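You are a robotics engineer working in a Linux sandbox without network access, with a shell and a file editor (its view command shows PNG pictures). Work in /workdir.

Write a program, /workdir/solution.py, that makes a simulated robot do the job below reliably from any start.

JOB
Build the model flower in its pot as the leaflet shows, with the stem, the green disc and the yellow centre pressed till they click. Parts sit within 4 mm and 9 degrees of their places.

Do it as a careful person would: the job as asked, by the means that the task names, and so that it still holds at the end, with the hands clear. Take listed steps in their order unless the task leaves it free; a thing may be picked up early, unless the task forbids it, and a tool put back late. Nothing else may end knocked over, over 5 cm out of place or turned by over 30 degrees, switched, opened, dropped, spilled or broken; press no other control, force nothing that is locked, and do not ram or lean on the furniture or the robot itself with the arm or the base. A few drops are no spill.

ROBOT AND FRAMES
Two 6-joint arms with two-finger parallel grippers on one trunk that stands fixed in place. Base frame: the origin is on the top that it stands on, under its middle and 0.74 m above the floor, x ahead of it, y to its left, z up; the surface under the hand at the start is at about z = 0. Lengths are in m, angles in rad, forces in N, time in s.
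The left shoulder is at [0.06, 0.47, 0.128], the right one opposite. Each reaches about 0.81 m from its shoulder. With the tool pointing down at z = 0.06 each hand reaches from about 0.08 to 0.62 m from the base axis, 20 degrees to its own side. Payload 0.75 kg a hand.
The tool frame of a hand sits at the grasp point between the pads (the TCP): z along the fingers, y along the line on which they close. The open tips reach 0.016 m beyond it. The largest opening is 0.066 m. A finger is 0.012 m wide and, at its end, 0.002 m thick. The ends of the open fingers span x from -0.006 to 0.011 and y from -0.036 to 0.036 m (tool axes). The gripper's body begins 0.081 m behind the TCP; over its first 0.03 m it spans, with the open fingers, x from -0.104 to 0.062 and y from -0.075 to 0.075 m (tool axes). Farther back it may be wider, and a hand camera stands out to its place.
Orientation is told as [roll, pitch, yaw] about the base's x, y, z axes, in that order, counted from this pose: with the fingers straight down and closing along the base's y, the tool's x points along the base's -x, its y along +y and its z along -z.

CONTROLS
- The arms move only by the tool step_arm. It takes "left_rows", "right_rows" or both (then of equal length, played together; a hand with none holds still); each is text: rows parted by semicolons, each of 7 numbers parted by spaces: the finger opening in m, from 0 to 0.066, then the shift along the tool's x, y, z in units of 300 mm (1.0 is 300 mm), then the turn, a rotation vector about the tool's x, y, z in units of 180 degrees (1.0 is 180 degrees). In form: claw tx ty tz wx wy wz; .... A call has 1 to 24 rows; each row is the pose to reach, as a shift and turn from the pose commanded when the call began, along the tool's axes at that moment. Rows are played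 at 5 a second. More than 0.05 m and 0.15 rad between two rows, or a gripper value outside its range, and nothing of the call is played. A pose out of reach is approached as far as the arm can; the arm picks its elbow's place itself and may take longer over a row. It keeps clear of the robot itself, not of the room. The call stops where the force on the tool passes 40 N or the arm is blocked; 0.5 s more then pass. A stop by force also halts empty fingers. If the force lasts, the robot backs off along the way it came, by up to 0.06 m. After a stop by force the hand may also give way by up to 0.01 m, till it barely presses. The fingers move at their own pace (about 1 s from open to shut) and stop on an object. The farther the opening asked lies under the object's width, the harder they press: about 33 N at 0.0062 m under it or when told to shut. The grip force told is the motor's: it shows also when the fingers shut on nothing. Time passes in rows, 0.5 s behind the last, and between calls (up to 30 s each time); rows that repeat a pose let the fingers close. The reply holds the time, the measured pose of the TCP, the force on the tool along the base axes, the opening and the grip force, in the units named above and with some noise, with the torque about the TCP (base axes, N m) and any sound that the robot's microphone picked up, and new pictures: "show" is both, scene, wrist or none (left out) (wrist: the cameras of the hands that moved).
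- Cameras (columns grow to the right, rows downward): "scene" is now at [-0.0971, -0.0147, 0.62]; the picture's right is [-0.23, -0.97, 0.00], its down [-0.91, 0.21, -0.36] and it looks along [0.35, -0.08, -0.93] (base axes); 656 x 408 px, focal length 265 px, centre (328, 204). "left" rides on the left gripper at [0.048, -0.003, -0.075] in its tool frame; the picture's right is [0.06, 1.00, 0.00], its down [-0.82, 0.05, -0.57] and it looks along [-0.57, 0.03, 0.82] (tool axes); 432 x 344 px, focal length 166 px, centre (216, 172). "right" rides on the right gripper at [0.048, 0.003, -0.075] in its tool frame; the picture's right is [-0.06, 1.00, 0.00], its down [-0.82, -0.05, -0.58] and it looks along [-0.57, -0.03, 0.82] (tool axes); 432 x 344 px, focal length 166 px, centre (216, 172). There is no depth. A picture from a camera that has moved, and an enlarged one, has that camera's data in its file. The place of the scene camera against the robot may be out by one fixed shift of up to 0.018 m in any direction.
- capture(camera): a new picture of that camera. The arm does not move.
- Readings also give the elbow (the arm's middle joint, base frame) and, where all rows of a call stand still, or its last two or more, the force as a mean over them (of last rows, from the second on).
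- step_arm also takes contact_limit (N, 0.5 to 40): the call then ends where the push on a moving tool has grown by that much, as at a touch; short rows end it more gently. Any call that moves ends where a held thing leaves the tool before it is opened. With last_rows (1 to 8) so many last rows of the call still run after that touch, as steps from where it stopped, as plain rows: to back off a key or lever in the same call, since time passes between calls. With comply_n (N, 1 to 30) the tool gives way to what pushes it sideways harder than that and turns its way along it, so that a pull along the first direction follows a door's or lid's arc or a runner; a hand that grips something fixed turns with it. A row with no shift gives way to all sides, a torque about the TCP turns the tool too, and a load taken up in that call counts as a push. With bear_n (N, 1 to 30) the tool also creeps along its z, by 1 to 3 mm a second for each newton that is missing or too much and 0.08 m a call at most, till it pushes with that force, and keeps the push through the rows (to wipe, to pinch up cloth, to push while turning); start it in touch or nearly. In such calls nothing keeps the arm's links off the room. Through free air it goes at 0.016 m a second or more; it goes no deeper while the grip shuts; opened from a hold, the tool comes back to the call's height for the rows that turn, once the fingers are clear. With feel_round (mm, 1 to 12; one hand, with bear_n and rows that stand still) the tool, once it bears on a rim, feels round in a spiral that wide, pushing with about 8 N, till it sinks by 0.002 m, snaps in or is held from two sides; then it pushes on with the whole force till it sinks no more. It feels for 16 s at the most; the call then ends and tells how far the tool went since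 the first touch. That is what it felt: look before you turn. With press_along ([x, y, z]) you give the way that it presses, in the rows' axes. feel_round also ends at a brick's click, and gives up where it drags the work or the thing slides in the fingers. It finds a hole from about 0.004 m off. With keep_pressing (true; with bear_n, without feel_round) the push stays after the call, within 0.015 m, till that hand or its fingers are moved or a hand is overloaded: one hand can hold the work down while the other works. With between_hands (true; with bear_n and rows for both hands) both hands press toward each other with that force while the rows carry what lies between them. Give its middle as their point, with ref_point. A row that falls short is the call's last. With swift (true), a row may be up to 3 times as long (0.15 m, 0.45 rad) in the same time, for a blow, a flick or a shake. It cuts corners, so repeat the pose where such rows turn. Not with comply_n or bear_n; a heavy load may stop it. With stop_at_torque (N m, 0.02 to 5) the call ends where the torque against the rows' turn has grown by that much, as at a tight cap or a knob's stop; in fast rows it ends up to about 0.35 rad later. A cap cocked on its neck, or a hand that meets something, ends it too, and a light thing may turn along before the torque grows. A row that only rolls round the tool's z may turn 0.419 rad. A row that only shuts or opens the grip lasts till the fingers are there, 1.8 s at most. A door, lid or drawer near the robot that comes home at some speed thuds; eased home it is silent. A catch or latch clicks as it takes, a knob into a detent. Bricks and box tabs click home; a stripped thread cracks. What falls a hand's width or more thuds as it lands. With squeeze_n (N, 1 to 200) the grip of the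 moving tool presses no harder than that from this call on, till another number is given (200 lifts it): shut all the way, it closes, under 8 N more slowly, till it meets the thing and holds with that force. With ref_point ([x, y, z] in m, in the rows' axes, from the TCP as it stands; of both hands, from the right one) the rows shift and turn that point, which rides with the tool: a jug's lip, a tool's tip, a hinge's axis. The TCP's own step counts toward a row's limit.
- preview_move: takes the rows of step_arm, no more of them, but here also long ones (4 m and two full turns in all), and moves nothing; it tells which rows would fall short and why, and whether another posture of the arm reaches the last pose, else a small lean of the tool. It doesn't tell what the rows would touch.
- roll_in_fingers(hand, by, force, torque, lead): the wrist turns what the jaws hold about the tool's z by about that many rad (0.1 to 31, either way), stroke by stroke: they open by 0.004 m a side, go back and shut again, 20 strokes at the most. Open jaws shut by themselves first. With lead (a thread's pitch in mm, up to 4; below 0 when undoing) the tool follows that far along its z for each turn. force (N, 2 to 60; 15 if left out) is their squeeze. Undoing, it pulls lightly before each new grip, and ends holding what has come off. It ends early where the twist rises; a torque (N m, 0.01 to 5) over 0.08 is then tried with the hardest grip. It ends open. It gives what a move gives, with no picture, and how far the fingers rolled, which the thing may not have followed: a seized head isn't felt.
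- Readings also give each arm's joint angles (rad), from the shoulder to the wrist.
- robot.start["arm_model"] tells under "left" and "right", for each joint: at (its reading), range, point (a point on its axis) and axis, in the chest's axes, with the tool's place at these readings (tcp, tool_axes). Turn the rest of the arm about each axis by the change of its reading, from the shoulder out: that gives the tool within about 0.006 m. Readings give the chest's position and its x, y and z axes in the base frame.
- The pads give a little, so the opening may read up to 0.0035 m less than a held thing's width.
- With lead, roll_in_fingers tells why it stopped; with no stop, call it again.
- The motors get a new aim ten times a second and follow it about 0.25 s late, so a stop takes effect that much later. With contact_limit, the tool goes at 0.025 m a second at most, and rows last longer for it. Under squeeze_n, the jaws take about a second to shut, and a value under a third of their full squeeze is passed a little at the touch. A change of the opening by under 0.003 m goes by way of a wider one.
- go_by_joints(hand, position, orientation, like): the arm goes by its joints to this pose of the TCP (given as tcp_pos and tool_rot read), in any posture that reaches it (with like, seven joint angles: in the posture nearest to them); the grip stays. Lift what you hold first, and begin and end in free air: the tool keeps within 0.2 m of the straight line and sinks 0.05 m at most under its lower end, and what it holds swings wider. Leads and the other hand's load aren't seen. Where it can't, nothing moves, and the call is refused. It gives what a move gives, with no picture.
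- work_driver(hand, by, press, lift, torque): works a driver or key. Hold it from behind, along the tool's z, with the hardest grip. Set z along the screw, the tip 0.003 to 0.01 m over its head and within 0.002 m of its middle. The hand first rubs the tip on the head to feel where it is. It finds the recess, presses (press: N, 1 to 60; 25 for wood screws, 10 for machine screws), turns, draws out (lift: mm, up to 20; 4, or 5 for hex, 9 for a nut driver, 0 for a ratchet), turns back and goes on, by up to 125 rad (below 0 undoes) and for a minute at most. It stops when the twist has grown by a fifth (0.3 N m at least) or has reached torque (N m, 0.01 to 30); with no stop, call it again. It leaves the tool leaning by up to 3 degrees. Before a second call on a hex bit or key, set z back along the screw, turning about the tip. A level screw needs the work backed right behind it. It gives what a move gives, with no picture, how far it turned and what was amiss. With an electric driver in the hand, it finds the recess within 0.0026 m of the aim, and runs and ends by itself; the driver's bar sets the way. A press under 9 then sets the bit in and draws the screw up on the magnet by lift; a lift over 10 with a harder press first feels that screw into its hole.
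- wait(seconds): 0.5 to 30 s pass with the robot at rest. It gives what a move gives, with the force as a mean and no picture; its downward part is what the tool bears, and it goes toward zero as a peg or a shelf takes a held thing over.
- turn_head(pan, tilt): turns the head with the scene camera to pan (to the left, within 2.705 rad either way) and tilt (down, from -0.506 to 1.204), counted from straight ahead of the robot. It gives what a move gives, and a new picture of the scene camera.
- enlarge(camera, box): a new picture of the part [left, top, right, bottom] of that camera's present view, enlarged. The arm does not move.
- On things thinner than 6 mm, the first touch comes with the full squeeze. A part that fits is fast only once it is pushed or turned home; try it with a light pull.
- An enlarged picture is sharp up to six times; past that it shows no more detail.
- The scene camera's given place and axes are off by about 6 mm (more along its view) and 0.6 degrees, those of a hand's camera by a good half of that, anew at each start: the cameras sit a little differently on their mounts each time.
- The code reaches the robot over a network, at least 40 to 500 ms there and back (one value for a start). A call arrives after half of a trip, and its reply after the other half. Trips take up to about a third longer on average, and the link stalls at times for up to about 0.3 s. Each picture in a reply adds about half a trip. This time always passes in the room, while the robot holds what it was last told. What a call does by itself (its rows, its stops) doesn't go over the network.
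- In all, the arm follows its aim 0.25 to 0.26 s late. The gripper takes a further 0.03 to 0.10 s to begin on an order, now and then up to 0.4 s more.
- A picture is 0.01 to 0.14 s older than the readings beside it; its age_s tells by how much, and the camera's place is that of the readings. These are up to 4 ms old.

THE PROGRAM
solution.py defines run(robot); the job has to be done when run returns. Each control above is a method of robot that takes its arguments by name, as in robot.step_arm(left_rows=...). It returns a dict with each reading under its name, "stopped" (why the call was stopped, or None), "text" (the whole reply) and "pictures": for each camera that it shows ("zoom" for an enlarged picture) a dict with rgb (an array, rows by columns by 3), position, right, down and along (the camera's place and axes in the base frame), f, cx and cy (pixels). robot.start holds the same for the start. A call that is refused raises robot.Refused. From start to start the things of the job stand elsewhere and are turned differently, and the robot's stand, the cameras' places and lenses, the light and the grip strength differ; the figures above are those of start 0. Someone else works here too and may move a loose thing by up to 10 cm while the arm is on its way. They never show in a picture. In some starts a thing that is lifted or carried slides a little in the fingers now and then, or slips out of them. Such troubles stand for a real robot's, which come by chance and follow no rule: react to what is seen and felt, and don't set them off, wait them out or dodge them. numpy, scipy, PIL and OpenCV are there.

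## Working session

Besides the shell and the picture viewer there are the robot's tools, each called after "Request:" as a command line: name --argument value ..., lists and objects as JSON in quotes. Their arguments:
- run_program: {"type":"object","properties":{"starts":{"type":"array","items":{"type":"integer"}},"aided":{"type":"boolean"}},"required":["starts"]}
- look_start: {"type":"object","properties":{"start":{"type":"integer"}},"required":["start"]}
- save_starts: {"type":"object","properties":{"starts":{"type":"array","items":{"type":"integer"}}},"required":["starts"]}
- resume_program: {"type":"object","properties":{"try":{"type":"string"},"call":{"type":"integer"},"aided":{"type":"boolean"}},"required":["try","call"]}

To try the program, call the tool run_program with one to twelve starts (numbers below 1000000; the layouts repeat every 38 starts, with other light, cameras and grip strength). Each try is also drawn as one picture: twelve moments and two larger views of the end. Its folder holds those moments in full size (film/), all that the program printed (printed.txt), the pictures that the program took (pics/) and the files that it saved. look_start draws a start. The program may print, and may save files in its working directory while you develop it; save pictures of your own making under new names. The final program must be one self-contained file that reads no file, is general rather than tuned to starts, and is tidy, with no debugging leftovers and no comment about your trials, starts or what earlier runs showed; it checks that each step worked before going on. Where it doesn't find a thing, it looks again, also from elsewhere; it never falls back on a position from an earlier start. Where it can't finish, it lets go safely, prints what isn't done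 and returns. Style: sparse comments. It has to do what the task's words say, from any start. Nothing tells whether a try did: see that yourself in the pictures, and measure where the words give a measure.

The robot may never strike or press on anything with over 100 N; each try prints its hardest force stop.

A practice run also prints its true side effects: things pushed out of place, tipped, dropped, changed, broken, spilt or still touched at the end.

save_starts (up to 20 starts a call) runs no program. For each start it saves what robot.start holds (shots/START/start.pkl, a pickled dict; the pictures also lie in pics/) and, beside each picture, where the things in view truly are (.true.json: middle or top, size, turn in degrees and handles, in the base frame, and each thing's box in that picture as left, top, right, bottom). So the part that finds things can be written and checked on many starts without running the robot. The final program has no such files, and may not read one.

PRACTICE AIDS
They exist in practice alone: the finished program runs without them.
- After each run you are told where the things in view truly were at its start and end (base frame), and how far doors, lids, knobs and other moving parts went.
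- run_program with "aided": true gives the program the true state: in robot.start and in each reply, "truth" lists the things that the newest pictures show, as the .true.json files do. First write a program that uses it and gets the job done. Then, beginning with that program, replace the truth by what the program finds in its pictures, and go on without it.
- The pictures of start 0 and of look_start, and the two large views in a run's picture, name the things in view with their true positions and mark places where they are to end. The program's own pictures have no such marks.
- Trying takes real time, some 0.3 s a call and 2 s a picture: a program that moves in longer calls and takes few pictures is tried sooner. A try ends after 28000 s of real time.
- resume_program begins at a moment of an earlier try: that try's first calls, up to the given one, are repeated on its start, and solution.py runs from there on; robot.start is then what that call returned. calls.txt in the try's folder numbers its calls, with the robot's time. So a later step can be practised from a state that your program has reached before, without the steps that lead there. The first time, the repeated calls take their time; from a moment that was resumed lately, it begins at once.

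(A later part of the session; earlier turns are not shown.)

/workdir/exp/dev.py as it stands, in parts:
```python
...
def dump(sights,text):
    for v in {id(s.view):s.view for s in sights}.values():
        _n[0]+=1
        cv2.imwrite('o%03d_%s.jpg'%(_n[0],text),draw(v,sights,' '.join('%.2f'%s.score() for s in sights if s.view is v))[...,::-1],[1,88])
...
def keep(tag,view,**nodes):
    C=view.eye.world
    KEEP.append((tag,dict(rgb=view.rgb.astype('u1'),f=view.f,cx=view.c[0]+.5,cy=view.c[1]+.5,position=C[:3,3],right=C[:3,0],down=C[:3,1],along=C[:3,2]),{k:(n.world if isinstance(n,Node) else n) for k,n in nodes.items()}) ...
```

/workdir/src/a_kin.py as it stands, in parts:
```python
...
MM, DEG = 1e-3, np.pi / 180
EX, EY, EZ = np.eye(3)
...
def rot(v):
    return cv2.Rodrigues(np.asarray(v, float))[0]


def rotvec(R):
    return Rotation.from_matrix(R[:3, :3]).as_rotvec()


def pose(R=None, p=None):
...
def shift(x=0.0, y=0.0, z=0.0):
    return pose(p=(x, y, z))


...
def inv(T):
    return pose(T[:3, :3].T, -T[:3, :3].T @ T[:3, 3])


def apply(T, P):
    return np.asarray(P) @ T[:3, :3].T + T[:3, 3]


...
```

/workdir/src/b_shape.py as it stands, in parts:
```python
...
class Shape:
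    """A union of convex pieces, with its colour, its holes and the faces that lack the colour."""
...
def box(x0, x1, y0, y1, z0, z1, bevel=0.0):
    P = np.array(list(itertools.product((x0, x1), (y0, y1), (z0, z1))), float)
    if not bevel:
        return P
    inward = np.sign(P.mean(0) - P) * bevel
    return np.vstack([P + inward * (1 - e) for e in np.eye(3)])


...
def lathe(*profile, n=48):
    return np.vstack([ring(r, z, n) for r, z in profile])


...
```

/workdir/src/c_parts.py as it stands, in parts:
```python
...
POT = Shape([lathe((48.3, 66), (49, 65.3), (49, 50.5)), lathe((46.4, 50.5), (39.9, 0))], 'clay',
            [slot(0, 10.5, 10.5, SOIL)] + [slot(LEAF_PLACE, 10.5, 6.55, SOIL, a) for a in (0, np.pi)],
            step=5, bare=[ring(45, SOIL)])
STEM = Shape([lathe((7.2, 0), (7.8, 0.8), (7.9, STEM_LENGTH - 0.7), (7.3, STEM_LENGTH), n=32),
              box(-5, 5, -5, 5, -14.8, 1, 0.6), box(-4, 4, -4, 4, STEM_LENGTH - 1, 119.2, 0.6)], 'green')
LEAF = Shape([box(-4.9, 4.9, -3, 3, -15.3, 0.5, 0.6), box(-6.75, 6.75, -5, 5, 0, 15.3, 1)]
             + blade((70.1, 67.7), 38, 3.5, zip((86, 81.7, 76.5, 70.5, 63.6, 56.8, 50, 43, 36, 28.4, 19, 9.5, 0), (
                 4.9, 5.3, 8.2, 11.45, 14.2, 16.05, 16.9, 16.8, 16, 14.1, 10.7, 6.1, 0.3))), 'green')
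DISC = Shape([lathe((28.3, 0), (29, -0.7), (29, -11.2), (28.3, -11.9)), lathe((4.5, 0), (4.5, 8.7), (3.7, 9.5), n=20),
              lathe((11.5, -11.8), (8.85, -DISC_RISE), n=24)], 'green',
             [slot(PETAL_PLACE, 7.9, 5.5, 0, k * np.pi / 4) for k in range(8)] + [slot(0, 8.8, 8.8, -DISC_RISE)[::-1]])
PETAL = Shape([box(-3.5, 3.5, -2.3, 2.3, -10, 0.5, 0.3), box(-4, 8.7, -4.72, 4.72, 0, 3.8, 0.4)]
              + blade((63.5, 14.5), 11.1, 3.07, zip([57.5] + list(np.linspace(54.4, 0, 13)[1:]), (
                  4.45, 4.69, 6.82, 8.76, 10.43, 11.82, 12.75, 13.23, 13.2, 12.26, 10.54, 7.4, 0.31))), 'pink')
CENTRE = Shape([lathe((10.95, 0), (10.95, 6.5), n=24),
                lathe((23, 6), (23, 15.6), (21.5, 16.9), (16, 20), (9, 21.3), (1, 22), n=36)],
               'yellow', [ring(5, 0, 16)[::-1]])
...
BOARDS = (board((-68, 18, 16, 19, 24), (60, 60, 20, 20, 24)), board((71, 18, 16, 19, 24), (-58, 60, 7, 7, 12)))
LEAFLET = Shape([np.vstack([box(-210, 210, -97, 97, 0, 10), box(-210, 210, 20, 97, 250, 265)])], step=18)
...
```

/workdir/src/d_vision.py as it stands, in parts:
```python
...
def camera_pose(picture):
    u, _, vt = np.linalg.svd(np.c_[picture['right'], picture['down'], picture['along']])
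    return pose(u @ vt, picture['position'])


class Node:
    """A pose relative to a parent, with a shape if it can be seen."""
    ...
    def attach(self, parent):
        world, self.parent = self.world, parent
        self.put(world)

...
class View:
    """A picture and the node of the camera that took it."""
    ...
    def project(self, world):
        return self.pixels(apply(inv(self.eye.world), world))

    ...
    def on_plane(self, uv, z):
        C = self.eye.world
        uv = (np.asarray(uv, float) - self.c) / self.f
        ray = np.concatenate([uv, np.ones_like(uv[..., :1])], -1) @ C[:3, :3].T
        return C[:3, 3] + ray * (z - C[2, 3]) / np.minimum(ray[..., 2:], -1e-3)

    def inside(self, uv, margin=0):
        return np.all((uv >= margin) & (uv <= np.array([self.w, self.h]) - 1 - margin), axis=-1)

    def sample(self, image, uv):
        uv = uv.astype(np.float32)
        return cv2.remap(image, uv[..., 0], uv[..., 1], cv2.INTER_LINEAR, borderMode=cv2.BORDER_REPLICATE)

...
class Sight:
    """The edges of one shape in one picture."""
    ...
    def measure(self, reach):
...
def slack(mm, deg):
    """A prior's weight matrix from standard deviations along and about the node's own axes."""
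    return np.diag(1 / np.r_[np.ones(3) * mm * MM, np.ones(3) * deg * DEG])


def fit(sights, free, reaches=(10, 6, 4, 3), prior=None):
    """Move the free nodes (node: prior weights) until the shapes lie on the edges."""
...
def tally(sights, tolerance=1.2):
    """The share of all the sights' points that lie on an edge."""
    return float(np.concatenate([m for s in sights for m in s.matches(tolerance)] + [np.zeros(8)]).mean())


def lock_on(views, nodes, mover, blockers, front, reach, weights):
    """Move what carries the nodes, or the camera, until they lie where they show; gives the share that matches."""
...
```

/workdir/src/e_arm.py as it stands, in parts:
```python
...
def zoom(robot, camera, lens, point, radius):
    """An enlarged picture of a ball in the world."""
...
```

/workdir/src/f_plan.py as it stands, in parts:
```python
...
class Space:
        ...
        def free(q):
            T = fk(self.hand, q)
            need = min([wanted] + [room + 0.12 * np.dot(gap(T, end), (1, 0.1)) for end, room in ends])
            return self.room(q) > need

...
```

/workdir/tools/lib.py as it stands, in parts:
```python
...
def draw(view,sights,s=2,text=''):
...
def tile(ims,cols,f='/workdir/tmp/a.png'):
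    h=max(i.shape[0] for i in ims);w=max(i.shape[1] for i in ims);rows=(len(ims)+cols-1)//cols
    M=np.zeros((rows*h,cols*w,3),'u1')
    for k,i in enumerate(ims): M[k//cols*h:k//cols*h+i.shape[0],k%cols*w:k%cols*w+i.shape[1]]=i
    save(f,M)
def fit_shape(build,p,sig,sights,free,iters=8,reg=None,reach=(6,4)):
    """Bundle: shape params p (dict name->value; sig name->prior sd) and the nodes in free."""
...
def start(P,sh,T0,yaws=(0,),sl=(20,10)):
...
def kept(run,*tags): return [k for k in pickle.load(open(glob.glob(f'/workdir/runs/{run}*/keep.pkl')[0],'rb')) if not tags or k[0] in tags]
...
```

Request:
run_program --starts '[3,5,6,9,11,21,22,26,35,37]' --aided true

```text
start 3: the program ran to its end; ended at 60 s after 48 calls; force stops 0; side effects: none; picture: runs/022_start3/film.png
truly, at the start (base frame, m): weighted flower pot middle [0.312, -0.021, 0.033], turned -173.0 degrees; model petal middle [0.356, 0.226, 0.016], turned 78.0 degrees; model petal middle [0.45, 0.316, 0.003], turned 168.0 degrees; model petal middle [0.3, 0.087, 0.011], turned -59.0 degrees; model petal middle [0.178, 0.152, 0.003], turned 117.0 degrees; model petal middle [0.257, -0.116, 0.003], turned -161.0 degrees; model petal middle [0.081, -0.211, 0.003], turned 57.0 degrees; model petal middle [0.38, -0.235, 0.01], turned -103.0 degrees; model petal middle [0.474, -0.364, 0.006], turned 44.0 degrees; model leaf middle [0.273, 0.311, 0.008], turned -108.0 degrees; model leaf middle [0.389, -0.332, 0.011], turned -29.0 degrees; model stem middle [0.39, 0.115, 0.075], turned -90.0 degrees; slotted blossom disc middle [0.434, -0.063, 0.019], turned -126.0 degrees; yellow flower centre middle [0.433, 0.219, 0.017], turned 94.0 degrees; stem parts board middle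 [0.33, 0.175, 0.012], turned -90.0 degrees; model flower leaflet middle [0.609, -0.023, 0.133], turned -89.0 degrees
truly, at the end (base frame, m): weighted flower pot middle [0.312, -0.021, 0.033], turned -173.0 degrees; model petal middle [0.356, 0.226, 0.016], turned 78.0 degrees; model petal middle [0.45, 0.316, 0.003], turned 168.0 degrees; model petal middle [0.3, 0.087, 0.011], turned -59.0 degrees; model petal middle [0.178, 0.152, 0.003], turned 117.0 degrees; model petal middle [0.257, -0.116, 0.003], turned -161.0 degrees; model petal middle [0.081, -0.211, 0.003], turned 57.0 degrees; model petal middle [0.38, -0.235, 0.01], turned -103.0 degrees; model petal middle [0.474, -0.365, 0.006], turned 44.0 degrees; model leaf middle [0.273, 0.311, 0.008], turned -108.0 degrees; model leaf middle [0.389, -0.332, 0.011], turned -29.0 degrees; model stem middle [0.39, 0.115, 0.075], turned -90.0 degrees; slotted blossom disc middle [0.434, -0.063, 0.019], turned -126.0 degrees; yellow flower centre middle [0.433, 0.219, 0.017], turned 94.0 degrees; blossom parts board middle [0.33, -0.295, 0.012], turned -90.0 degrees; stem parts board middle [0.33, 0.175, 0.012], turned -90.0 degrees

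start 5: the program ran to its end; ended at 62 s after 45 calls; force stops 0; side effects: none; picture: runs/022_start5/film.png
truly, at the start (base frame, m): weighted flower pot middle [0.31, 0.04, 0.033], turned -93.0 degrees; model petal middle [0.226, 0.34, 0.014], turned 156.0 degrees; model petal middle [0.157, 0.19, 0.003], turned -28.0 degrees; model petal middle [0.334, 0.244, 0.009], turned -79.0 degrees; model petal middle [0.358, 0.143, 0.006], turned -78.0 degrees; model petal middle [0.317, -0.331, 0.003], turned -31.0 degrees; model petal middle [0.54, -0.307, 0.003], turned 101.0 degrees; model petal middle [0.213, -0.125, 0.013], turned -163.0 degrees; model petal middle [0.241, -0.047, 0.003], turned -170.0 degrees; model leaf middle [0.507, 0.23, 0.014], turned 58.0 degrees; model leaf middle [0.447, -0.009, 0.005], turned 91.0 degrees; model stem middle [0.385, 0.209, 0.075], turned -85.0 degrees; slotted blossom disc middle [0.427, -0.129, 0.025], turned 38.0 degrees; yellow flower centre middle [0.249, 0.458, 0.011], turned 142.0 degrees; blossom parts board middle [0.33, -0.195, 0.012], turned -90.0 degrees; stem parts board middle [0.32, 0.264, 0.012], turned -85.0 degrees
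truly, at the end (base frame, m): weighted flower pot middle [0.31, 0.04, 0.033], turned -93.0 degrees; model petal middle [0.226, 0.34, 0.014], turned 156.0 degrees; model petal middle [0.157, 0.19, 0.003], turned -28.0 degrees; model petal middle [0.334, 0.244, 0.009], turned -79.0 degrees; model petal middle [0.358, 0.143, 0.006], turned -78.0 degrees; model petal middle [0.317, -0.331, 0.003], turned -31.0 degrees; model petal middle [0.54, -0.307, 0.003], turned 101.0 degrees; model petal middle [0.213, -0.125, 0.013], turned -163.0 degrees; model petal middle [0.241, -0.047, 0.003], turned -170.0 degrees; model leaf middle [0.507, 0.23, 0.014], turned 58.0 degrees; model leaf middle [0.447, -0.009, 0.005], turned 91.0 degrees; model stem middle [0.385, 0.209, 0.075], turned -85.0 degrees; slotted blossom disc middle [0.427, -0.129, 0.025], turned 38.0 degrees; yellow flower centre middle [0.249, 0.458, 0.011], turned 142.0 degrees; stem parts board middle [0.32, 0.264, 0.012], turned -85.0 degrees; blossom parts board middle [0.33, -0.195, 0.012], turned -90.0 degrees

start 6: the program ran to its end; ended at 59 s after 48 calls; force stops 0; side effects: none; picture: runs/022_start6/film.png
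truly, at the start (base frame, m): weighted flower pot middle [0.252, 0.006, 0.033], turned -94.0 degrees; model petal middle [0.146, 0.143, 0.006], turned -124.0 degrees; model petal middle [0.101, 0.253, 0.011], turned 22.0 degrees; model petal middle [0.198, 0.231, 0.009], turned -63.0 degrees; model petal middle [0.263, 0.436, 0.003], turned -33.0 degrees; model petal middle [0.359, -0.232, 0.007], turned -81.0 degrees; model petal middle [0.313, -0.368, 0.003], turned -75.0 degrees; model petal middle [0.139, 0.003, 0.003], turned -34.0 degrees; model petal middle [0.089, -0.347, 0.003], turned 103.0 degrees; model leaf middle [0.315, 0.096, 0.005], turned -147.0 degrees; model leaf middle [0.058, -0.157, 0.008], turned 29.0 degrees; model stem middle [0.29, 0.215, 0.075], turned -90.0 degrees; slotted blossom disc middle [0.321, -0.115, 0.025], turned 105.0 degrees; yellow flower centre middle [0.3, 0.3, 0.017], turned -54.0 degrees; model flower leaflet middle [0.501, 0.067, 0.133], turned -90.0 degrees; blossom parts board middle [0.204, -0.19, 0.012], turned -92.0 degrees
truly, at the end (base frame, m): weighted flower pot middle [0.252, 0.006, 0.033], turned -94.0 degrees; model petal middle [0.146, 0.143, 0.006], turned -124.0 degrees; model petal middle [0.101, 0.253, 0.011], turned 22.0 degrees; model petal middle [0.198, 0.231, 0.009], turned -63.0 degrees; model petal middle [0.263, 0.436, 0.003], turned -33.0 degrees; model petal middle [0.359, -0.232, 0.007], turned -81.0 degrees; model petal middle [0.313, -0.368, 0.003], turned -75.0 degrees; model petal middle [0.139, 0.003, 0.003], turned -34.0 degrees; model petal middle [0.089, -0.347, 0.003], turned 103.0 degrees; model leaf middle [0.315, 0.096, 0.005], turned -147.0 degrees; model leaf middle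 [0.058, -0.157, 0.008], turned 29.0 degrees; model stem middle [0.29, 0.215, 0.075], turned -90.0 degrees; slotted blossom disc middle [0.321, -0.115, 0.025], turned 105.0 degrees; yellow flower centre middle [0.3, 0.3, 0.017], turned -54.0 degrees; stem parts board middle [0.23, 0.275, 0.012], turned -90.0 degrees; blossom parts board middle [0.204, -0.19, 0.012], turned -92.0 degrees

start 9: the program ran to its end; ended at 79 s after 47 calls; force stops 0; side effects: none; picture: runs/022_start9/film.png
truly, at the start (base frame, m): weighted flower pot middle [0.347, 0.011, 0.033], turned 136.0 degrees; model petal middle [0.118, 0.051, 0.003], turned -49.0 degrees; model petal middle [0.189, 0.002, 0.003], turned -98.0 degrees; model petal middle [0.004, 0.165, 0.003], turned 18.0 degrees; model petal middle [0.222, 0.173, 0.016], turned 85.0 degrees; model petal middle [0.266, -0.244, 0.009], turned -140.0 degrees; model petal middle [0.301, -0.114, 0.006], turned 75.0 degrees; model petal middle [0.475, -0.376, 0.003], turned -123.0 degrees; model petal middle [0.134, -0.29, 0.003], turned -95.0 degrees; model leaf middle [0.189, 0.297, 0.022], turned 172.0 degrees; model leaf middle [0.294, -0.366, 0.008], turned -29.0 degrees; model stem middle [0.344, 0.16, 0.075], turned -89.0 degrees; slotted blossom disc middle [0.435, -0.274, 0.019], turned -167.0 degrees; yellow flower centre middle [0.333, 0.417, 0.011], turned 126.0 degrees; stem parts board middle [0.283, 0.219, 0.012], turned -89.0 degrees; model flower leaflet middle [0.542, 0.013, 0.133], turned -89.0 degrees
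truly, at the end (base frame, m): weighted flower pot middle [0.347, 0.011, 0.033], turned 136.0 degrees; model petal middle [0.118, 0.051, 0.003], turned -49.0 degrees; model petal middle [0.189, 0.002, 0.003], turned -98.0 degrees; model petal middle [0.004, 0.165, 0.003], turned 18.0 degrees; model petal middle [0.222, 0.173, 0.016], turned 85.0 degrees; model petal middle [0.266, -0.244, 0.009], turned -140.0 degrees; model petal middle [0.301, -0.114, 0.006], turned 75.0 degrees; model petal middle [0.134, -0.29, 0.003], turned -95.0 degrees; model leaf middle [0.189, 0.297, 0.022], turned 172.0 degrees; model leaf middle [0.294, -0.366, 0.008], turned -29.0 degrees; model stem middle [0.344, 0.16, 0.075], turned -89.0 degrees; yellow flower centre middle [0.333, 0.417, 0.011], turned 126.0 degrees; blossom parts board middle [0.28, -0.245, 0.012], turned -90.0 degrees; stem parts board middle [0.283, 0.219, 0.012], turned -89.0 degrees; model flower leaflet middle [0.542, 0.013, 0.133], turned -89.0 degrees

start 11: the program ran to its end; ended at 50 s after 47 calls; force stops 0; side effects: none; picture: runs/022_start11/film.png
truly, at the start (base frame, m): weighted flower pot middle [0.342, -0.033, 0.033], turned -174.0 degrees; model petal middle [0.292, 0.221, 0.009], turned 134.0 degrees; model petal middle [0.312, 0.367, 0.003], turned 104.0 degrees; model petal middle [0.405, 0.031, 0.007], turned -160.0 degrees; model petal middle [0.084, 0.044, 0.003], turned 68.0 degrees; model petal middle [0.332, -0.174, 0.006], turned 67.0 degrees; model petal middle [0.402, -0.336, 0.017], turned -131.0 degrees; model petal middle [0.245, -0.285, 0.011], turned 14.0 degrees; model petal middle [0.222, -0.206, 0.012], turned 91.0 degrees; model leaf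 middle [0.199, 0.27, 0.008], turned -61.0 degrees; model leaf middle [0.376, -0.508, 0.005], turned -24.0 degrees; model stem middle [0.39, 0.115, 0.075], turned -90.0 degrees; slotted blossom disc middle [0.504, -0.346, 0.019], turned 52.0 degrees; yellow flower centre middle [0.22, 0.009, 0.011], turned -178.0 degrees; blossom parts board middle [0.352, -0.294, 0.012], turned -90.0 degrees; stem parts board middle [0.33, 0.175, 0.012], turned -90.0 degrees
truly, at the end (base frame, m): weighted flower pot middle [0.342, -0.033, 0.033], turned -174.0 degrees; model petal middle [0.292, 0.221, 0.009], turned 134.0 degrees; model petal middle [0.312, 0.367, 0.003], turned 104.0 degrees; model petal middle [0.405, 0.031, 0.007], turned -160.0 degrees; model petal middle [0.084, 0.044, 0.003], turned 68.0 degrees; model petal middle [0.332, -0.174, 0.006], turned 67.0 degrees; model petal middle [0.402, -0.336, 0.017], turned -131.0 degrees; model petal middle [0.245, -0.285, 0.011], turned 14.0 degrees; model petal middle [0.222, -0.206, 0.012], turned 91.0 degrees; model leaf middle [0.199, 0.27, 0.008], turned -61.0 degrees; model leaf middle [0.376, -0.508, 0.005], turned -24.0 degrees; model stem middle [0.39, 0.115, 0.075], turned -90.0 degrees; slotted blossom disc middle [0.504, -0.346, 0.019], turned 52.0 degrees; yellow flower centre middle [0.22, 0.009, 0.011], turned -178.0 degrees; blossom parts board middle [0.352, -0.294, 0.012], turned -90.0 degrees; stem parts board middle [0.33, 0.175, 0.012], turned -90.0 degrees

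start 21: the program ran to its end; ended at 16 s after 13 calls; force stops 0; side effects: none; picture: runs/022_start21/film.png
truly, at the start (base frame, m): weighted flower pot middle [0.202, -0.064, 0.033], turned -155.0 degrees; model petal middle [0.067, 0.131, 0.003], turned -62.0 degrees; model petal middle [0.241, 0.047, 0.006], turned -89.0 degrees; model petal middle [0.205, 0.368, 0.003], turned 41.0 degrees; model petal middle [0.199, 0.215, 0.009], turned 161.0 degrees; model petal middle [0.169, -0.198, 0.02], turned -4.0 degrees; model petal middle [0.207, -0.272, 0.009], turned -89.0 degrees; model petal middle [0.284, -0.328, 0.009], turned -51.0 degrees; model petal middle [0.215, -0.415, 0.006], turned -116.0 degrees; model leaf middle [0.292, 0.275, 0.026], turned 158.0 degrees; model leaf middle [0.208, -0.499, 0.005], turned 144.0 degrees; model stem middle [0.29, 0.115, 0.075], turned -90.0 degrees; slotted blossom disc middle [0.331, -0.206, 0.025], turned -118.0 degrees; yellow flower centre middle [0.348, -0.045, 0.011], turned -89.0 degrees; model flower leaflet middle [0.504, -0.046, 0.133], turned -91.0 degrees; stem parts board middle [0.23, 0.175, 0.012], turned -90.0 degrees
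truly, at the end (base frame, m): weighted flower pot middle [0.202, -0.064, 0.033], turned -155.0 degrees; model petal middle [0.067, 0.131, 0.003], turned -62.0 degrees; model petal middle [0.241, 0.047, 0.006], turned -89.0 degrees; model petal middle [0.205, 0.368, 0.003], turned 41.0 degrees; model petal middle [0.199, 0.215, 0.009], turned 161.0 degrees; model petal middle [0.169, -0.198, 0.02], turned -4.0 degrees; model petal middle [0.207, -0.272, 0.009], turned -89.0 degrees; model petal middle [0.284, -0.328, 0.009], turned -51.0 degrees; model petal middle [0.215, -0.415, 0.006], turned -116.0 degrees; model leaf middle [0.292, 0.275, 0.026], turned 158.0 degrees; model leaf middle [0.208, -0.499, 0.005], turned 144.0 degrees; model stem middle [0.29, 0.115, 0.075], turned -90.0 degrees; slotted blossom disc middle [0.331, -0.206, 0.025], turned -118.0 degrees; yellow flower centre middle [0.348, -0.045, 0.011], turned -89.0 degrees; blossom parts board middle [0.233, -0.281, 0.012], turned -94.0 degrees; door lever middle [0.672, 0.711, 0.281], turned to -0.0 degrees (shut 0.0, open 40.0)
truly, parts that move: door lever turns from 0 (shut) to 40 (open) degrees: -0 at the start, -0 to -0 on the way, -0 at the end

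start 22: the program ran to its end; ended at 68 s after 48 calls; force stops 0; side effects: none; picture: runs/022_start22/film.png
truly, at the start (base frame, m): weighted flower pot middle [0.253, -0.027, 0.033], turned -159.0 degrees; model petal middle [0.137, 0.218, 0.006], turned 140.0 degrees; model petal middle [0.135, 0.308, 0.006], turned -156.0 degrees; model petal middle [0.388, 0.052, 0.003], turned -151.0 degrees; model petal middle [0.195, 0.102, 0.006], turned -117.0 degrees; model petal middle [0.158, -0.191, 0.008], turned 1.0 degrees; model petal middle [0.299, -0.266, 0.009], turned -160.0 degrees; model petal middle [0.159, -0.274, 0.007], turned 118.0 degrees; model petal middle [0.187, -0.372, 0.003], turned -1.0 degrees; model leaf middle [0.323, 0.343, 0.008], turned 149.0 degrees; model leaf middle [0.111, -0.257, 0.014], turned 101.0 degrees; model stem middle [0.338, 0.158, 0.075], turned -92.0 degrees; slotted blossom disc middle [0.378, -0.338, 0.025], turned -5.0 degrees; yellow flower centre middle [0.281, 0.22, 0.017], turned 133.0 degrees; blossom parts board middle [0.29, -0.24, 0.012], turned -88.0 degrees; model flower leaflet middle [0.542, 0.029, 0.133], turned -89.0 degrees
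truly, at the end (base frame, m): weighted flower pot middle [0.253, -0.027, 0.033], turned -159.0 degrees; model petal middle [0.137, 0.218, 0.006], turned 140.0 degrees; model petal middle [0.388, 0.052, 0.003], turned -151.0 degrees; model petal middle [0.195, 0.102, 0.006], turned -117.0 degrees; model petal middle [0.158, -0.191, 0.008], turned 1.0 degrees; model petal middle [0.299, -0.266, 0.009], turned -160.0 degrees; model petal middle [0.159, -0.274, 0.007], turned 118.0 degrees; model petal middle [0.187, -0.372, 0.003], turned -1.0 degrees; model leaf middle [0.323, 0.343, 0.008], turned 149.0 degrees; model leaf middle [0.111, -0.257, 0.014], turned 101.0 degrees; model stem middle [0.338, 0.158, 0.075], turned -92.0 degrees; yellow flower centre middle [0.281, 0.22, 0.017], turned 133.0 degrees; stem parts board middle [0.28, 0.22, 0.012], turned -92.0 degrees; blossom parts board middle [0.29, -0.24, 0.012], turned -88.0 degrees; model flower leaflet middle [0.542, 0.029, 0.133], turned -89.0 degrees

start 26: the program ran to its end; ended at 64 s after 46 calls; force stops 0; side effects: daisy leaflet is still touched; picture: runs/022_start26/film.png
truly, at the start (base frame, m): weighted flower pot middle [0.292, 0.059, 0.033], turned 168.0 degrees; model petal middle [0.244, 0.334, 0.02], turned 1.0 degrees; model petal middle [0.567, 0.302, 0.003], turned -30.0 degrees; model petal middle [0.389, 0.269, 0.009], turned 72.0 degrees; model petal middle [0.262, 0.163, 0.018], turned 126.0 degrees; model petal middle [0.322, -0.167, 0.009], turned 108.0 degrees; model petal middle [0.271, -0.038, 0.003], turned 169.0 degrees; model petal middle [0.428, -0.371, 0.003], turned 112.0 degrees; model petal middle [0.256, -0.378, 0.003], turned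 -85.0 degrees; model leaf middle [0.278, 0.447, 0.005], turned 31.0 degrees; model leaf middle [0.382, -0.174, 0.019], turned 126.0 degrees; model stem middle [0.376, 0.199, 0.075], turned -89.0 degrees; slotted blossom disc middle [0.182, -0.377, 0.019], turned -174.0 degrees; yellow flower centre middle [0.172, 0.275, 0.013], turned -94.0 degrees; stem parts board middle [0.315, 0.258, 0.012], turned -89.0 degrees; blossom parts board middle [0.33, -0.195, 0.012], turned -90.0 degrees
truly, at the end (base frame, m): weighted flower pot middle [0.292, 0.059, 0.033], turned 168.0 degrees; model petal middle [0.244, 0.334, 0.02], turned 1.0 degrees; model petal middle [0.567, 0.302, 0.003], turned -30.0 degrees; model petal middle [0.389, 0.269, 0.009], turned 72.0 degrees; model petal middle [0.262, 0.163, 0.018], turned 126.0 degrees; model petal middle [0.322, -0.167, 0.009], turned 108.0 degrees; model petal middle [0.271, -0.038, 0.003], turned 169.0 degrees; model petal middle [0.428, -0.371, 0.003], turned 112.0 degrees; model petal middle [0.256, -0.378, 0.003], turned -85.0 degrees; model leaf middle [0.278, 0.447, 0.005], turned 31.0 degrees; model leaf middle [0.382, -0.174, 0.019], turned 126.0 degrees; model stem middle [0.376, 0.199, 0.075], turned -89.0 degrees; slotted blossom disc middle [0.182, -0.377, 0.019], turned -174.0 degrees; yellow flower centre middle [0.172, 0.275, 0.013], turned -94.0 degrees; blossom parts board middle [0.33, -0.195, 0.012], turned -90.0 degrees; model flower leaflet middle [0.591, -0.001, 0.133], turned -89.0 degrees

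start 35: the program ran to its end; ended at 59 s after 45 calls; force stops 0; side effects: none; picture: runs/022_start35/film.png
truly, at the start (base frame, m): weighted flower pot middle [0.245, -0.019, 0.033], turned -136.0 degrees; model petal middle [0.305, 0.35, 0.006], turned 96.0 degrees; model petal middle [0.237, 0.196, 0.009], turned -82.0 degrees; model petal middle [0.417, 0.323, 0.007], turned 91.0 degrees; model petal middle [0.356, 0.215, 0.009], turned -150.0 degrees; model petal middle [0.237, -0.442, 0.003], turned -53.0 degrees; model petal middle [0.055, -0.148, 0.003], turned 99.0 degrees; model petal middle [0.125, -0.309, 0.008], turned -136.0 degrees; model petal middle [0.344, -0.371, 0.005], turned 170.0 degrees; model leaf middle [0.214, 0.301, 0.011], turned 59.0 degrees; model leaf middle [0.406, -0.257, 0.01], turned 115.0 degrees; model stem middle [0.344, 0.156, 0.075], turned -83.0 degrees; slotted blossom disc middle [0.298, -0.226, 0.025], turned -134.0 degrees; yellow flower centre middle [0.375, 0.028, 0.011], turned -108.0 degrees; model flower leaflet middle [0.545, -0.048, 0.133], turned -93.0 degrees; blossom parts board middle [0.28, -0.245, 0.012], turned -90.0 degrees
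truly, at the end (base frame, m): weighted flower pot middle [0.245, -0.019, 0.033], turned -136.0 degrees; model petal middle [0.305, 0.35, 0.006], turned 96.0 degrees; model petal middle [0.237, 0.196, 0.009], turned -82.0 degrees; model petal middle [0.417, 0.323, 0.007], turned 91.0 degrees; model petal middle [0.356, 0.215, 0.009], turned -150.0 degrees; model petal middle [0.237, -0.442, 0.003], turned -53.0 degrees; model petal middle [0.055, -0.148, 0.003], turned 99.0 degrees; model petal middle [0.125, -0.309, 0.008], turned -136.0 degrees; model petal middle [0.344, -0.371, 0.005], turned 170.0 degrees; model leaf middle [0.214, 0.301, 0.011], turned 59.0 degrees; model leaf middle [0.406, -0.257, 0.01], turned 115.0 degrees; model stem middle [0.344, 0.156, 0.075], turned -83.0 degrees; slotted blossom disc middle [0.298, -0.226, 0.025], turned -134.0 degrees; yellow flower centre middle [0.375, 0.028, 0.011], turned -108.0 degrees; stem parts board middle [0.277, 0.207, 0.012], turned -83.0 degrees; blossom parts board middle [0.28, -0.245, 0.012], turned -90.0 degrees

start 37: the program ran to its end; ended at 60 s after 48 calls; force stops 0; side effects: none; picture: runs/022_start37/film.png
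truly, at the start (base frame, m): weighted flower pot middle [0.23, 0.008, 0.033], turned -80.0 degrees; model petal middle [0.027, 0.161, 0.003], turned -42.0 degrees; model petal middle [0.385, 0.084, 0.003], turned 4.0 degrees; model petal middle [0.352, 0.394, 0.003], turned -81.0 degrees; model petal middle [0.246, 0.223, 0.009], turned 144.0 degrees; model petal middle [0.326, 0.007, 0.003], turned -104.0 degrees; model petal middle [0.366, -0.415, 0.003], turned 11.0 degrees; model petal middle [0.077, -0.164, 0.003], turned 107.0 degrees; model petal middle [0.25, -0.432, 0.003], turned -5.0 degrees; model leaf middle [0.414, 0.235, 0.009], turned 76.0 degrees; model leaf middle [0.231, -0.065, 0.014], turned 8.0 degrees; model stem middle [0.34, 0.165, 0.075], turned -90.0 degrees; slotted blossom disc middle [0.319, -0.331, 0.025], turned -65.0 degrees; yellow flower centre middle [0.202, 0.397, 0.011], turned 174.0 degrees; stem parts board middle [0.28, 0.225, 0.012], turned -90.0 degrees; model flower leaflet middle [0.541, 0.0, 0.133], turned -89.0 degrees
truly, at the end (base frame, m): weighted flower pot middle [0.23, 0.008, 0.033], turned -80.0 degrees; model petal middle [0.027, 0.161, 0.003], turned -42.0 degrees; model petal middle [0.385, 0.084, 0.003], turned 4.0 degrees; model petal middle [0.352, 0.394, 0.003], turned -81.0 degrees; model petal middle [0.246, 0.223, 0.009], turned 144.0 degrees; model petal middle [0.326, 0.007, 0.003], turned -104.0 degrees; model petal middle [0.366, -0.415, 0.003], turned 11.0 degrees; model petal middle [0.077, -0.164, 0.003], turned 107.0 degrees; model petal middle [0.25, -0.432, 0.003], turned -5.0 degrees; model leaf middle [0.414, 0.235, 0.009], turned 76.0 degrees; model leaf middle [0.231, -0.065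, 0.014], turned 8.0 degrees; model stem middle [0.34, 0.165, 0.075], turned -90.0 degrees; slotted blossom disc middle [0.319, -0.331, 0.025], turned -65.0 degrees; yellow flower centre middle [0.202, 0.397, 0.011], turned 174.0 degrees; model flower leaflet middle [0.581, -0.009, 0.133], turned -96.0 degrees; blossom parts board middle [0.293, -0.238, 0.012], turned -90.0 degrees
```

```bash
cd /workdir; for d in runs/022*; do echo $d; cut -c1-200 $d/printed.txt | grep -v '^ *$' | grep -v '^mount'; done; grep -h mount runs/022*/printed.txt | head -12; cat > tmp/m7.py <<'E'
exec(open('tools/lib.py').read())
A=[]
for s in (3,9,22,26,35,37):
    K=kept('022_start%d/'%s,'wide') if 0 else [k for k in pickle.load(open(f'runs/022_start{s}/keep.pkl','rb')) if k[0]=='wide']
    A.append(K[0][1]['rgb']);print(s,K[0][1]['f'],[o['name'] for o in K[0][2]['truth'] if 'model p' not in o['name']][5:])
tile(A,2)
E
rm -f tmp/a.png; python tmp/m7.py
```

```text
runs/022_start11
runs/022_start21
Traceback (most recent call last):
  File "solution.py", line 1039, in run
    try: _run(robot)
         ~~~~^^^^^^^
  File "solution.py", line 1022, in run
    tr=r['truth'];x.things=[n for n in map(from_truth,tr) if n]+[Node(shape=MAST)]
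                                       ~~~^^^^^^^^^^^^^^^
  File "solution.py", line 916, in from_truth
    n=o['name'];c=np.array(o['centre']);R=rot(EZ*o['yaw']*DEG)@rot(EY*o['tilt']*DEG)
                                                 ~^^^^^^^
KeyError: 'yaw'
runs/022_start22
runs/022_start26
runs/022_start3
runs/022_start35
runs/022_start37
runs/022_start5
runs/022_start6
runs/022_start9
mount [ 48.2  -2.4 -70.9] [-35.2  -0.1  86.3] [0.97, 0.96]
mount [ 44.2   2.7 -74. ] [-35.1  -0.1  93.5] [0.96, 0.94]
mount [ 48.2  -4.  -76.9] [-35.2   0.2  86.6] [0.96, 0.95]
mount [ 48.2   5.2 -70.9] [-35.    0.1  93.7] [0.96, 0.93]
mount [ 50.4   0.1 -75.9] [-35.1   0.1  86.6] [0.95, 0.96]
mount [ 42.3   5.4 -70. ] [-35.    0.2  93.5] [0.9, 0.95]
mount [ 49.4  -4.3 -75.5] [-34.9   0.1  86.6] [0.94, 0.95]
mount [ 48.3   1.7 -77. ] [-34.9  -0.   93.3] [0.96, 0.92]
mount [ 54.4  -1.4 -75.3] [-35.1   0.   86.6] [0.95, 0.94]
mount [ 41.4  -0.  -73.1] [-35.1  -0.3  93.6] [0.87, 0.94]
mount [ 44.3  -5.  -71.1] [-35.1  -0.   86.6] [0.97, 0.96]
mount [ 45.8   1.5 -68.5] [-34.9   0.1  93.4] [0.95, 0.96]
3 323.3 ['yellow flower centre', 'blossom parts board', 'stem parts board']
9 287.6 ['yellow flower centre', 'blossom parts board', 'stem parts board']
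22 263.0 ['yellow flower centre', 'blossom parts board', 'stem parts board']
26 256.3 ['yellow flower centre', 'stem parts board', 'blossom parts board']
35 325.7 ['yellow flower centre', 'blossom parts board', 'stem parts board']
37 299.3 ['yellow flower centre', 'blossom parts board', 'stem parts board']
```

View /workdir/tmp/a.png

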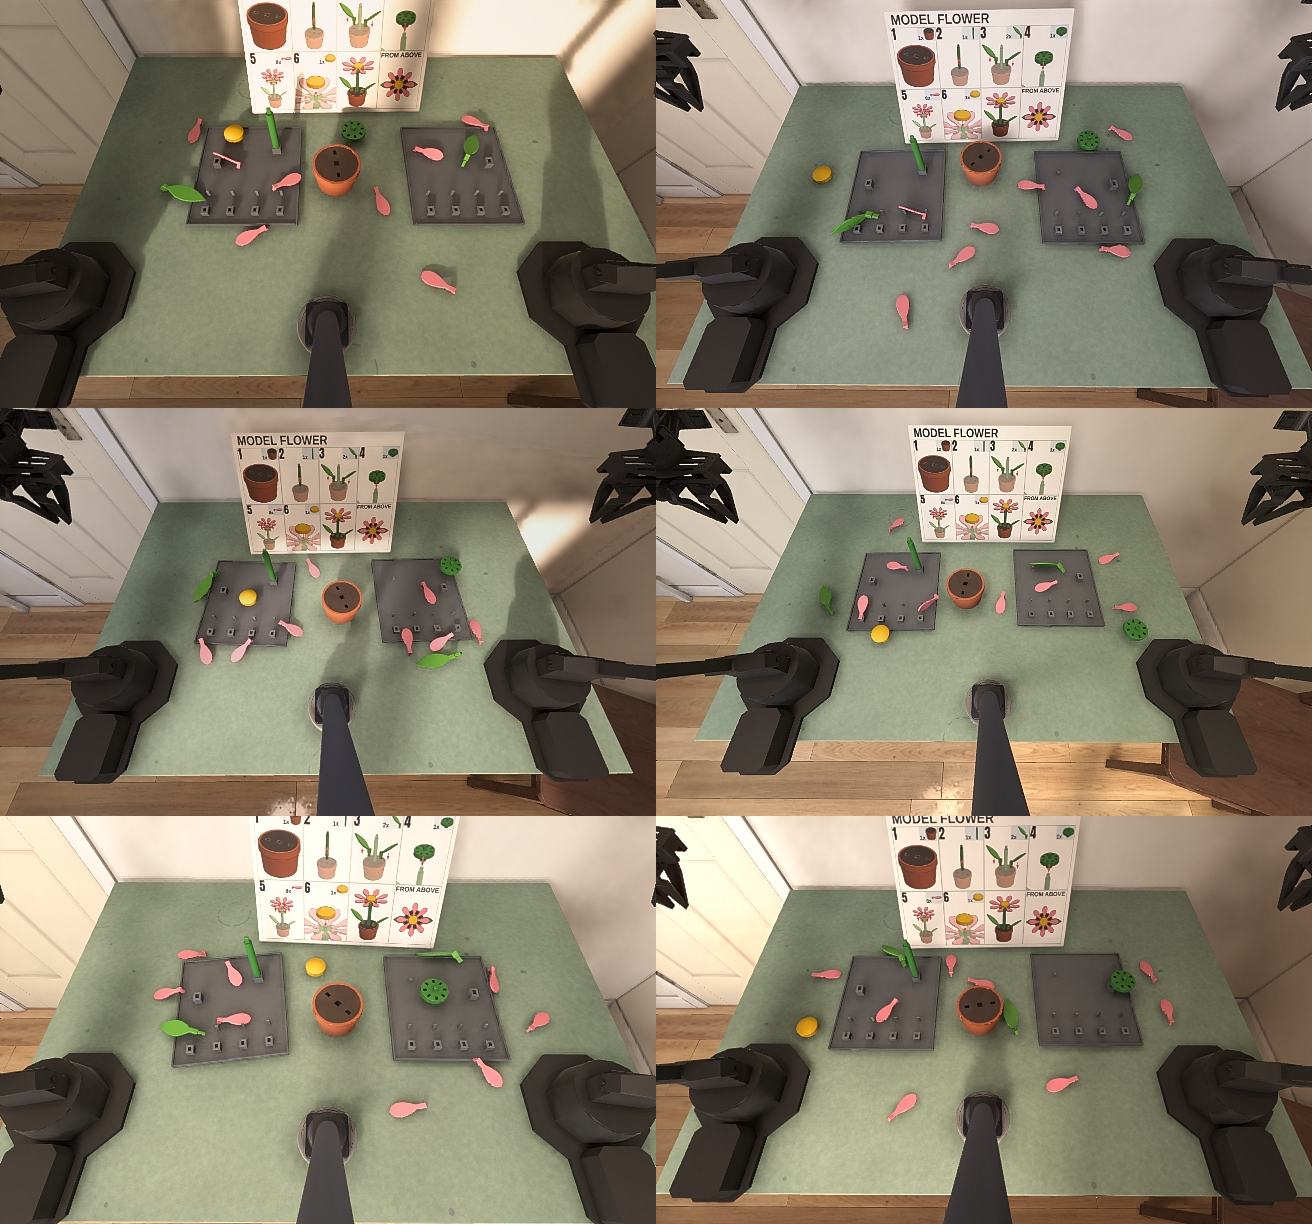

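```bash
cd /workdir && cat > tools/fake.py <<'E'
ALLT=pickle.load(open('/workdir/tmp/allt.pkl','rb'))
def from_truth(o):
    if 'yaw' not in o: return
    n=o['name'];c=np.array(o['centre']);R=rot(EZ*o['yaw']*DEG)@rot(EY*o['tilt']*DEG)
    for k,sh in (('pot',POT),('petal',PETAL),('leaflet',LEAFLET),('leaf',LEAF),('stem parts',BOARDS[0]),('blossom parts',BOARDS[1]),('stem',STEM),('disc',DISC),('centre',CENTRE)):
        if k in n: return Node(pose(R,c-R@sh.middle),shape=sh)
class Fake:
    def __init__(s,st,run='022'):
        s.K=pickle.load(open(f'/workdir/runs/{run}_start{st}/keep.pkl','rb'));s.wide=s.K[0][1];s.truth=s.K[0][2]['truth'];s.q=s.K[0][2]['q']
        T=[k[1]['rgb'] for k in s.K[1:17]];s.mos=np.vstack([np.hstack(T[4*i:4*i+4]) for i in range(4)]);s.n=0
    def capture(s,camera): return {'pictures':{camera:s.wide}}
    def enlarge(s,camera,box):
        l,t,r,b=box;k=min(656/(r-l),408/(b-t));w,h=round((r-l)*k),round((b-t)*k);s.n+=1
        M=np.array([[4/k,0,4*l+2/k-.5],[0,4/k,4*t+2/k-.5]])
        src=s.mos if k>2.5 else cv2.GaussianBlur(s.mos,(0,0),1.4/k)
        im=cv2.warpAffine(src,M,(w,h),flags=cv2.INTER_LINEAR|cv2.WARP_INVERSE_MAP)
        return {'pictures':{'zoom':{**s.wide,'rgb':im,'f':s.wide['f']*k,'cx':(s.wide['cx']-l)*k,'cy':(s.wide['cy']-t)*k}}}
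E
cat > tmp/m7.py <<'E'
exec(open('tools/lib.py').read());exec(open('tools/fake.py').read())
A=[];out={}
for st in (3,5,6,9,11,22,26,35,37):
    r=Fake(st);lens=View(r.wide,Node(camera_pose(r.wide)));N=[n for n in map(from_truth,r.truth) if n];C0=lens.eye.T.copy()
    piv=Node(shift(.3));lens.eye.attach(piv)
    good=[n for n,o in zip(N,r.truth) if n.shape in BOARDS+(POT,STEM,DISC) or (n.shape is PETAL and o['tilt']==18)]
    lock_on([lens],good,piv,N,[],.03,slack(20,1))
    S=[Sight(zoom(r,'scene',lens,n.middle,n.shape.radius+.02),n,[m for m in N if m.shape not in BOARDS]) for n in good]
    fit(S,{piv:slack(20,1),**{n:slack([.3,.3,.05],[.05,.05,.3]) if n.shape is not PETAL else slack(.4,3) for n in good}},(20,10,6,4,3));lens.eye.attach(None)
    print(st,'%.2f'%tally(S),((lens.eye.T-C0)[:3,3]*1e3).round(1),(rotvec(lens.eye.T[:3,:3]@C0[:3,:3].T)/DEG).round(2));out[st]=lens.eye.T
    if st in(9,26):
        for s in (1,-1):
            v=zoom(r,'scene',lens,[.06,.45*s,0],.1);n=Node(shift(.06,.47*s),shape=Shape([lathe((108, 0), (108, 18), n=8)],'black'));si=Sight(v,n);si.measure(3);A.append(draw(v,[si],.8))
        l=[n for n in map(from_truth,ALLT[st]) if n and n.shape is LEAFLET]
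        v=zoom(r,'scene',lens,[.5,0,.1],.17);im=draw(v,[],.8)
        for n in l:
            for p in v.project(apply(n.world,box(-210,210,-96.5,96.5,0,265)*MM)): cv2.circle(im,tuple((p*.8).round().astype(int).tolist()),3,(0,0,255),-1)
        A.append(im)
tile(A,3);pickle.dump(out,open('tmp/cams.pkl','wb'))
E
rm -f tmp/a.png; python tmp/m7.py
```

```text
3 0.71 [  9.4  -0.4 -13.3] [-0.16  0.01 -0.11]
5 0.76 [ -5.3  -7.3 -15. ] [-0.41 -0.48 -0.25]
6 0.69 [ 14.3  -7.3 -24.2] [ 0.01 -0.65 -0.33]
9 0.74 [ 7.3 -1.6 -6.1] [0.3  0.19 0.43]
11 0.74 [-0.9 -6.  -3.3] [0.24 0.07 0.42]
22 0.68 [-0.3 10.1 -8.5] [-0.14  0.06 -0.2 ]
26 0.75 [-0.5 10.1 -5.4] [-0.12  0.32  0.11]
35 0.76 [ -4.3  -0.1 -19.8] [-0.09 -0.45  0.16]
37 0.75 [-15.6  -2.1 -13.1] [-0.03 -0.08  0.16]
```

View /workdir/tmp/a.png

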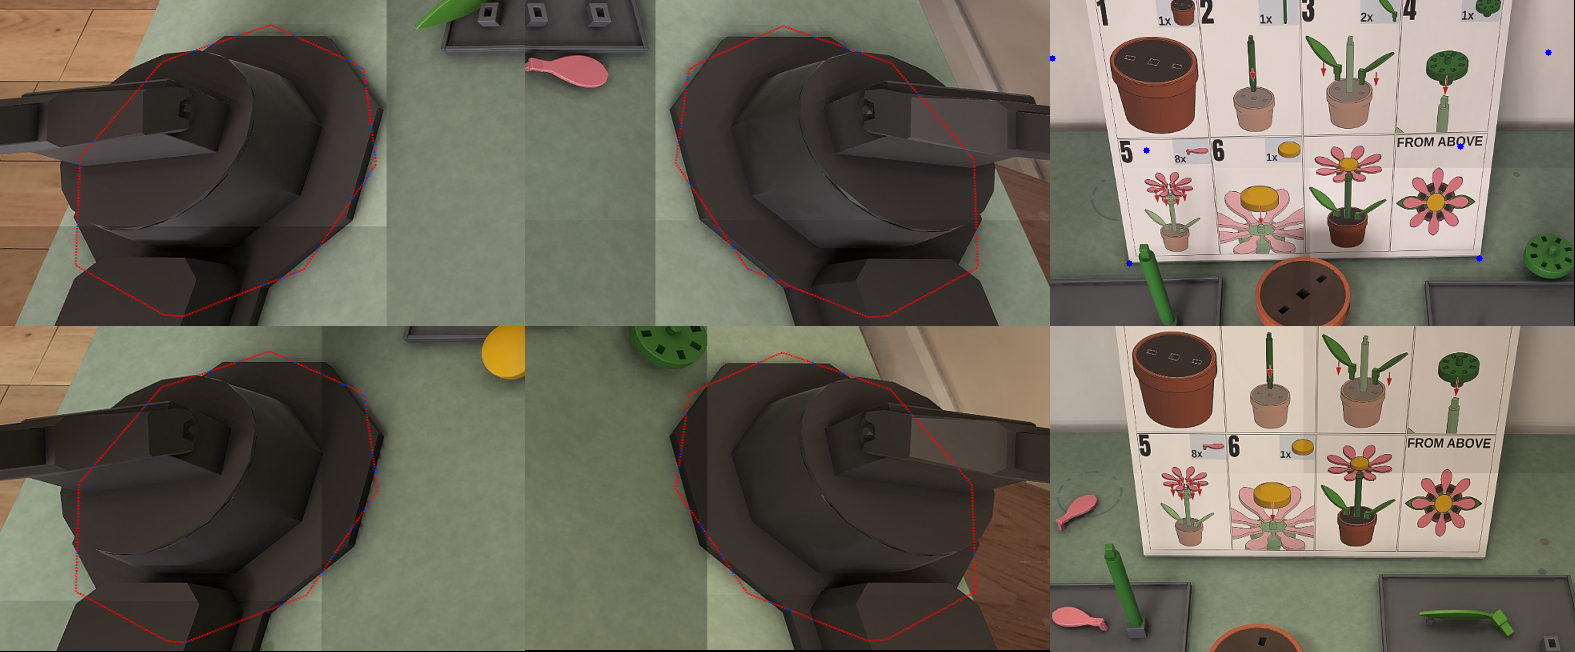

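```bash
cd /workdir && cat > tmp/m8.py <<'E'
exec(open('tools/lib.py').read());exec(open('tools/fake.py').read())
cams=pickle.load(open('tmp/cams.pkl','rb'))
r=Fake(9);lens=View(r.wide,Node(cams[9]));v=zoom(r,'scene',lens,[.06,.45,0],.1)
P=[(v.on_plane(np.array(u)/.8,z*MM)-[.06,.47,0])[:2]*1e3 for u,z in (((222,38),18),((325,36),18),((362,66),18),((383,110),0),((353,220),0),((270,288),0),((373,104),18))];print(np.round(P))
v=zoom(r,'scene',lens,[.5,0,.1],.17)
p={}
for i in range(1,6): p['x%d'%i],p['y%d'%i]=P[i][0],-P[i][1]
def plate(p): return Shape([[(p['x%d'%i],s*p['y%d'%i],z) for i in range(1,6) for s in (1,-1) for z in (0,18)]],'black')
BODY=Shape([lathe((80,18),(80,80),(62,150),n=12),box(-190,-70,-62,62,0,75)])
S=[];free={}
for st in cams:
    r=Fake(st);lens=View(r.wide,Node(cams[st]))
    for s in (1,-1):
        n=Node(shift(.06,.47*s));S.append(Sight(zoom(r,'scene',lens,[.07,.43*s,0],.085),n,[Node(n.T,shape=BODY)],5*MM));free[n]=slack([1,1,.01],.01)
fit_shape(plate,p,{k:3 for k in p},S,free,6)
print(np.round([n.T[:2,3]*1e3 for n in free],1).T)
A=[draw(s.view,[s],.7) for s in S[:2]]
# leaflet face corner, table edges
for st in (9,22):
    r=Fake(st);lens=View(r.wide,Node(cams[st]));L=[n for n in map(from_truth,ALLT[st]) if n and n.shape is LEAFLET][0]
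    for u in {9:[(228,10),(418,9)],22:[(231,25),(404,24)]}[st]: print(apply(inv(L.world),lens.on_plane(u,.265))*1e3)
far=[]
for st in range(38):
    p=pickle.load(open(f'shots/{st}/start.pkl','rb'))['pictures']['scene'];v=View(p,Node(camera_pose(p)))
    X,Y=np.meshgrid(np.arange(.55,.9,.004),np.arange(-.55,.55,.01),indexing='ij');uv=v.project(np.stack([X,Y,0*X+.01],-1));c=np.log(v.sample(cv2.blur(v.rgb,(3,3)),uv)+6)
    g=((c[...,0]+c[...,2]-2*c[...,1])<-.15)&v.inside(uv);k=np.flatnonzero(g.mean(1)>.13);far.append(round(X[k[-1],0],2) if len(k) else 0)
print(np.array(far));tile(A,2)
E
rm -f tmp/a.png; python tmp/m8.py
```

```text
[[  96.   35.]
 [  98.  -48.]
 [  73.  -86.]
 [  42. -102.]
 [ -42. -103.]
 [ -89.  -56.]
 [  42. -103.]]
x1=98.46(0.23) y1=48.28(0.25) x2=71.31(0.63) y2=82.93(0.58) x3=41.63(0.27) y3=101.93(0.23) x4=-42.12(0.24) y4=102.00(0.23) x5=-88.71(2.13) y5=55.49(2.13)
scores [0.74, 0.76, 0.77, 0.77, 0.75, 0.72, 0.79, 0.78, 0.81, 0.76, 0.82, 0.78, 0.72, 0.75, 0.73, 0.76, 0.73, 0.75] med err [0.09, 0.11, 0.21, 0.32, 0.38, 0.18, 0.13, 0.13, 0.3, 0.16, 0.12, 0.12, 0.13, 0.26, 0.18, 0.19, 0.2, 0.19]
[[  59.9   60.2   60.1   59.8   60.4   59.3   60.1   60.1   60.3   59.9   60.4   60.    60.1   59.8   60.2   59.5   60.4   59.6]
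 [ 469.7 -470.1  469.8 -469.7  470.5 -469.7  469.9 -470.5  469.9 -470.1  469.9 -469.9  470.3 -470.3  470.  -470.3  470.  -469.8]]
[-208.854   55.066  264.5  ]
[207.811  50.162 264.5  ]
[-207.323   51.338  264.5  ]
[207.872  48.461 264.5  ]
[0.74 0.73 0.72 0.72 0.56 0.71 0.61 0.72 0.71 0.66 0.73 0.71 0.7  0.73 0.67 0.7  0.72 0.72 0.66 0.65 0.71 0.63 0.67 0.71 0.75 0.65 0.72 0.73 0.71 0.9  0.67 0.72 0.72
 0.75 0.71 0.67 0.73 0.69]
```

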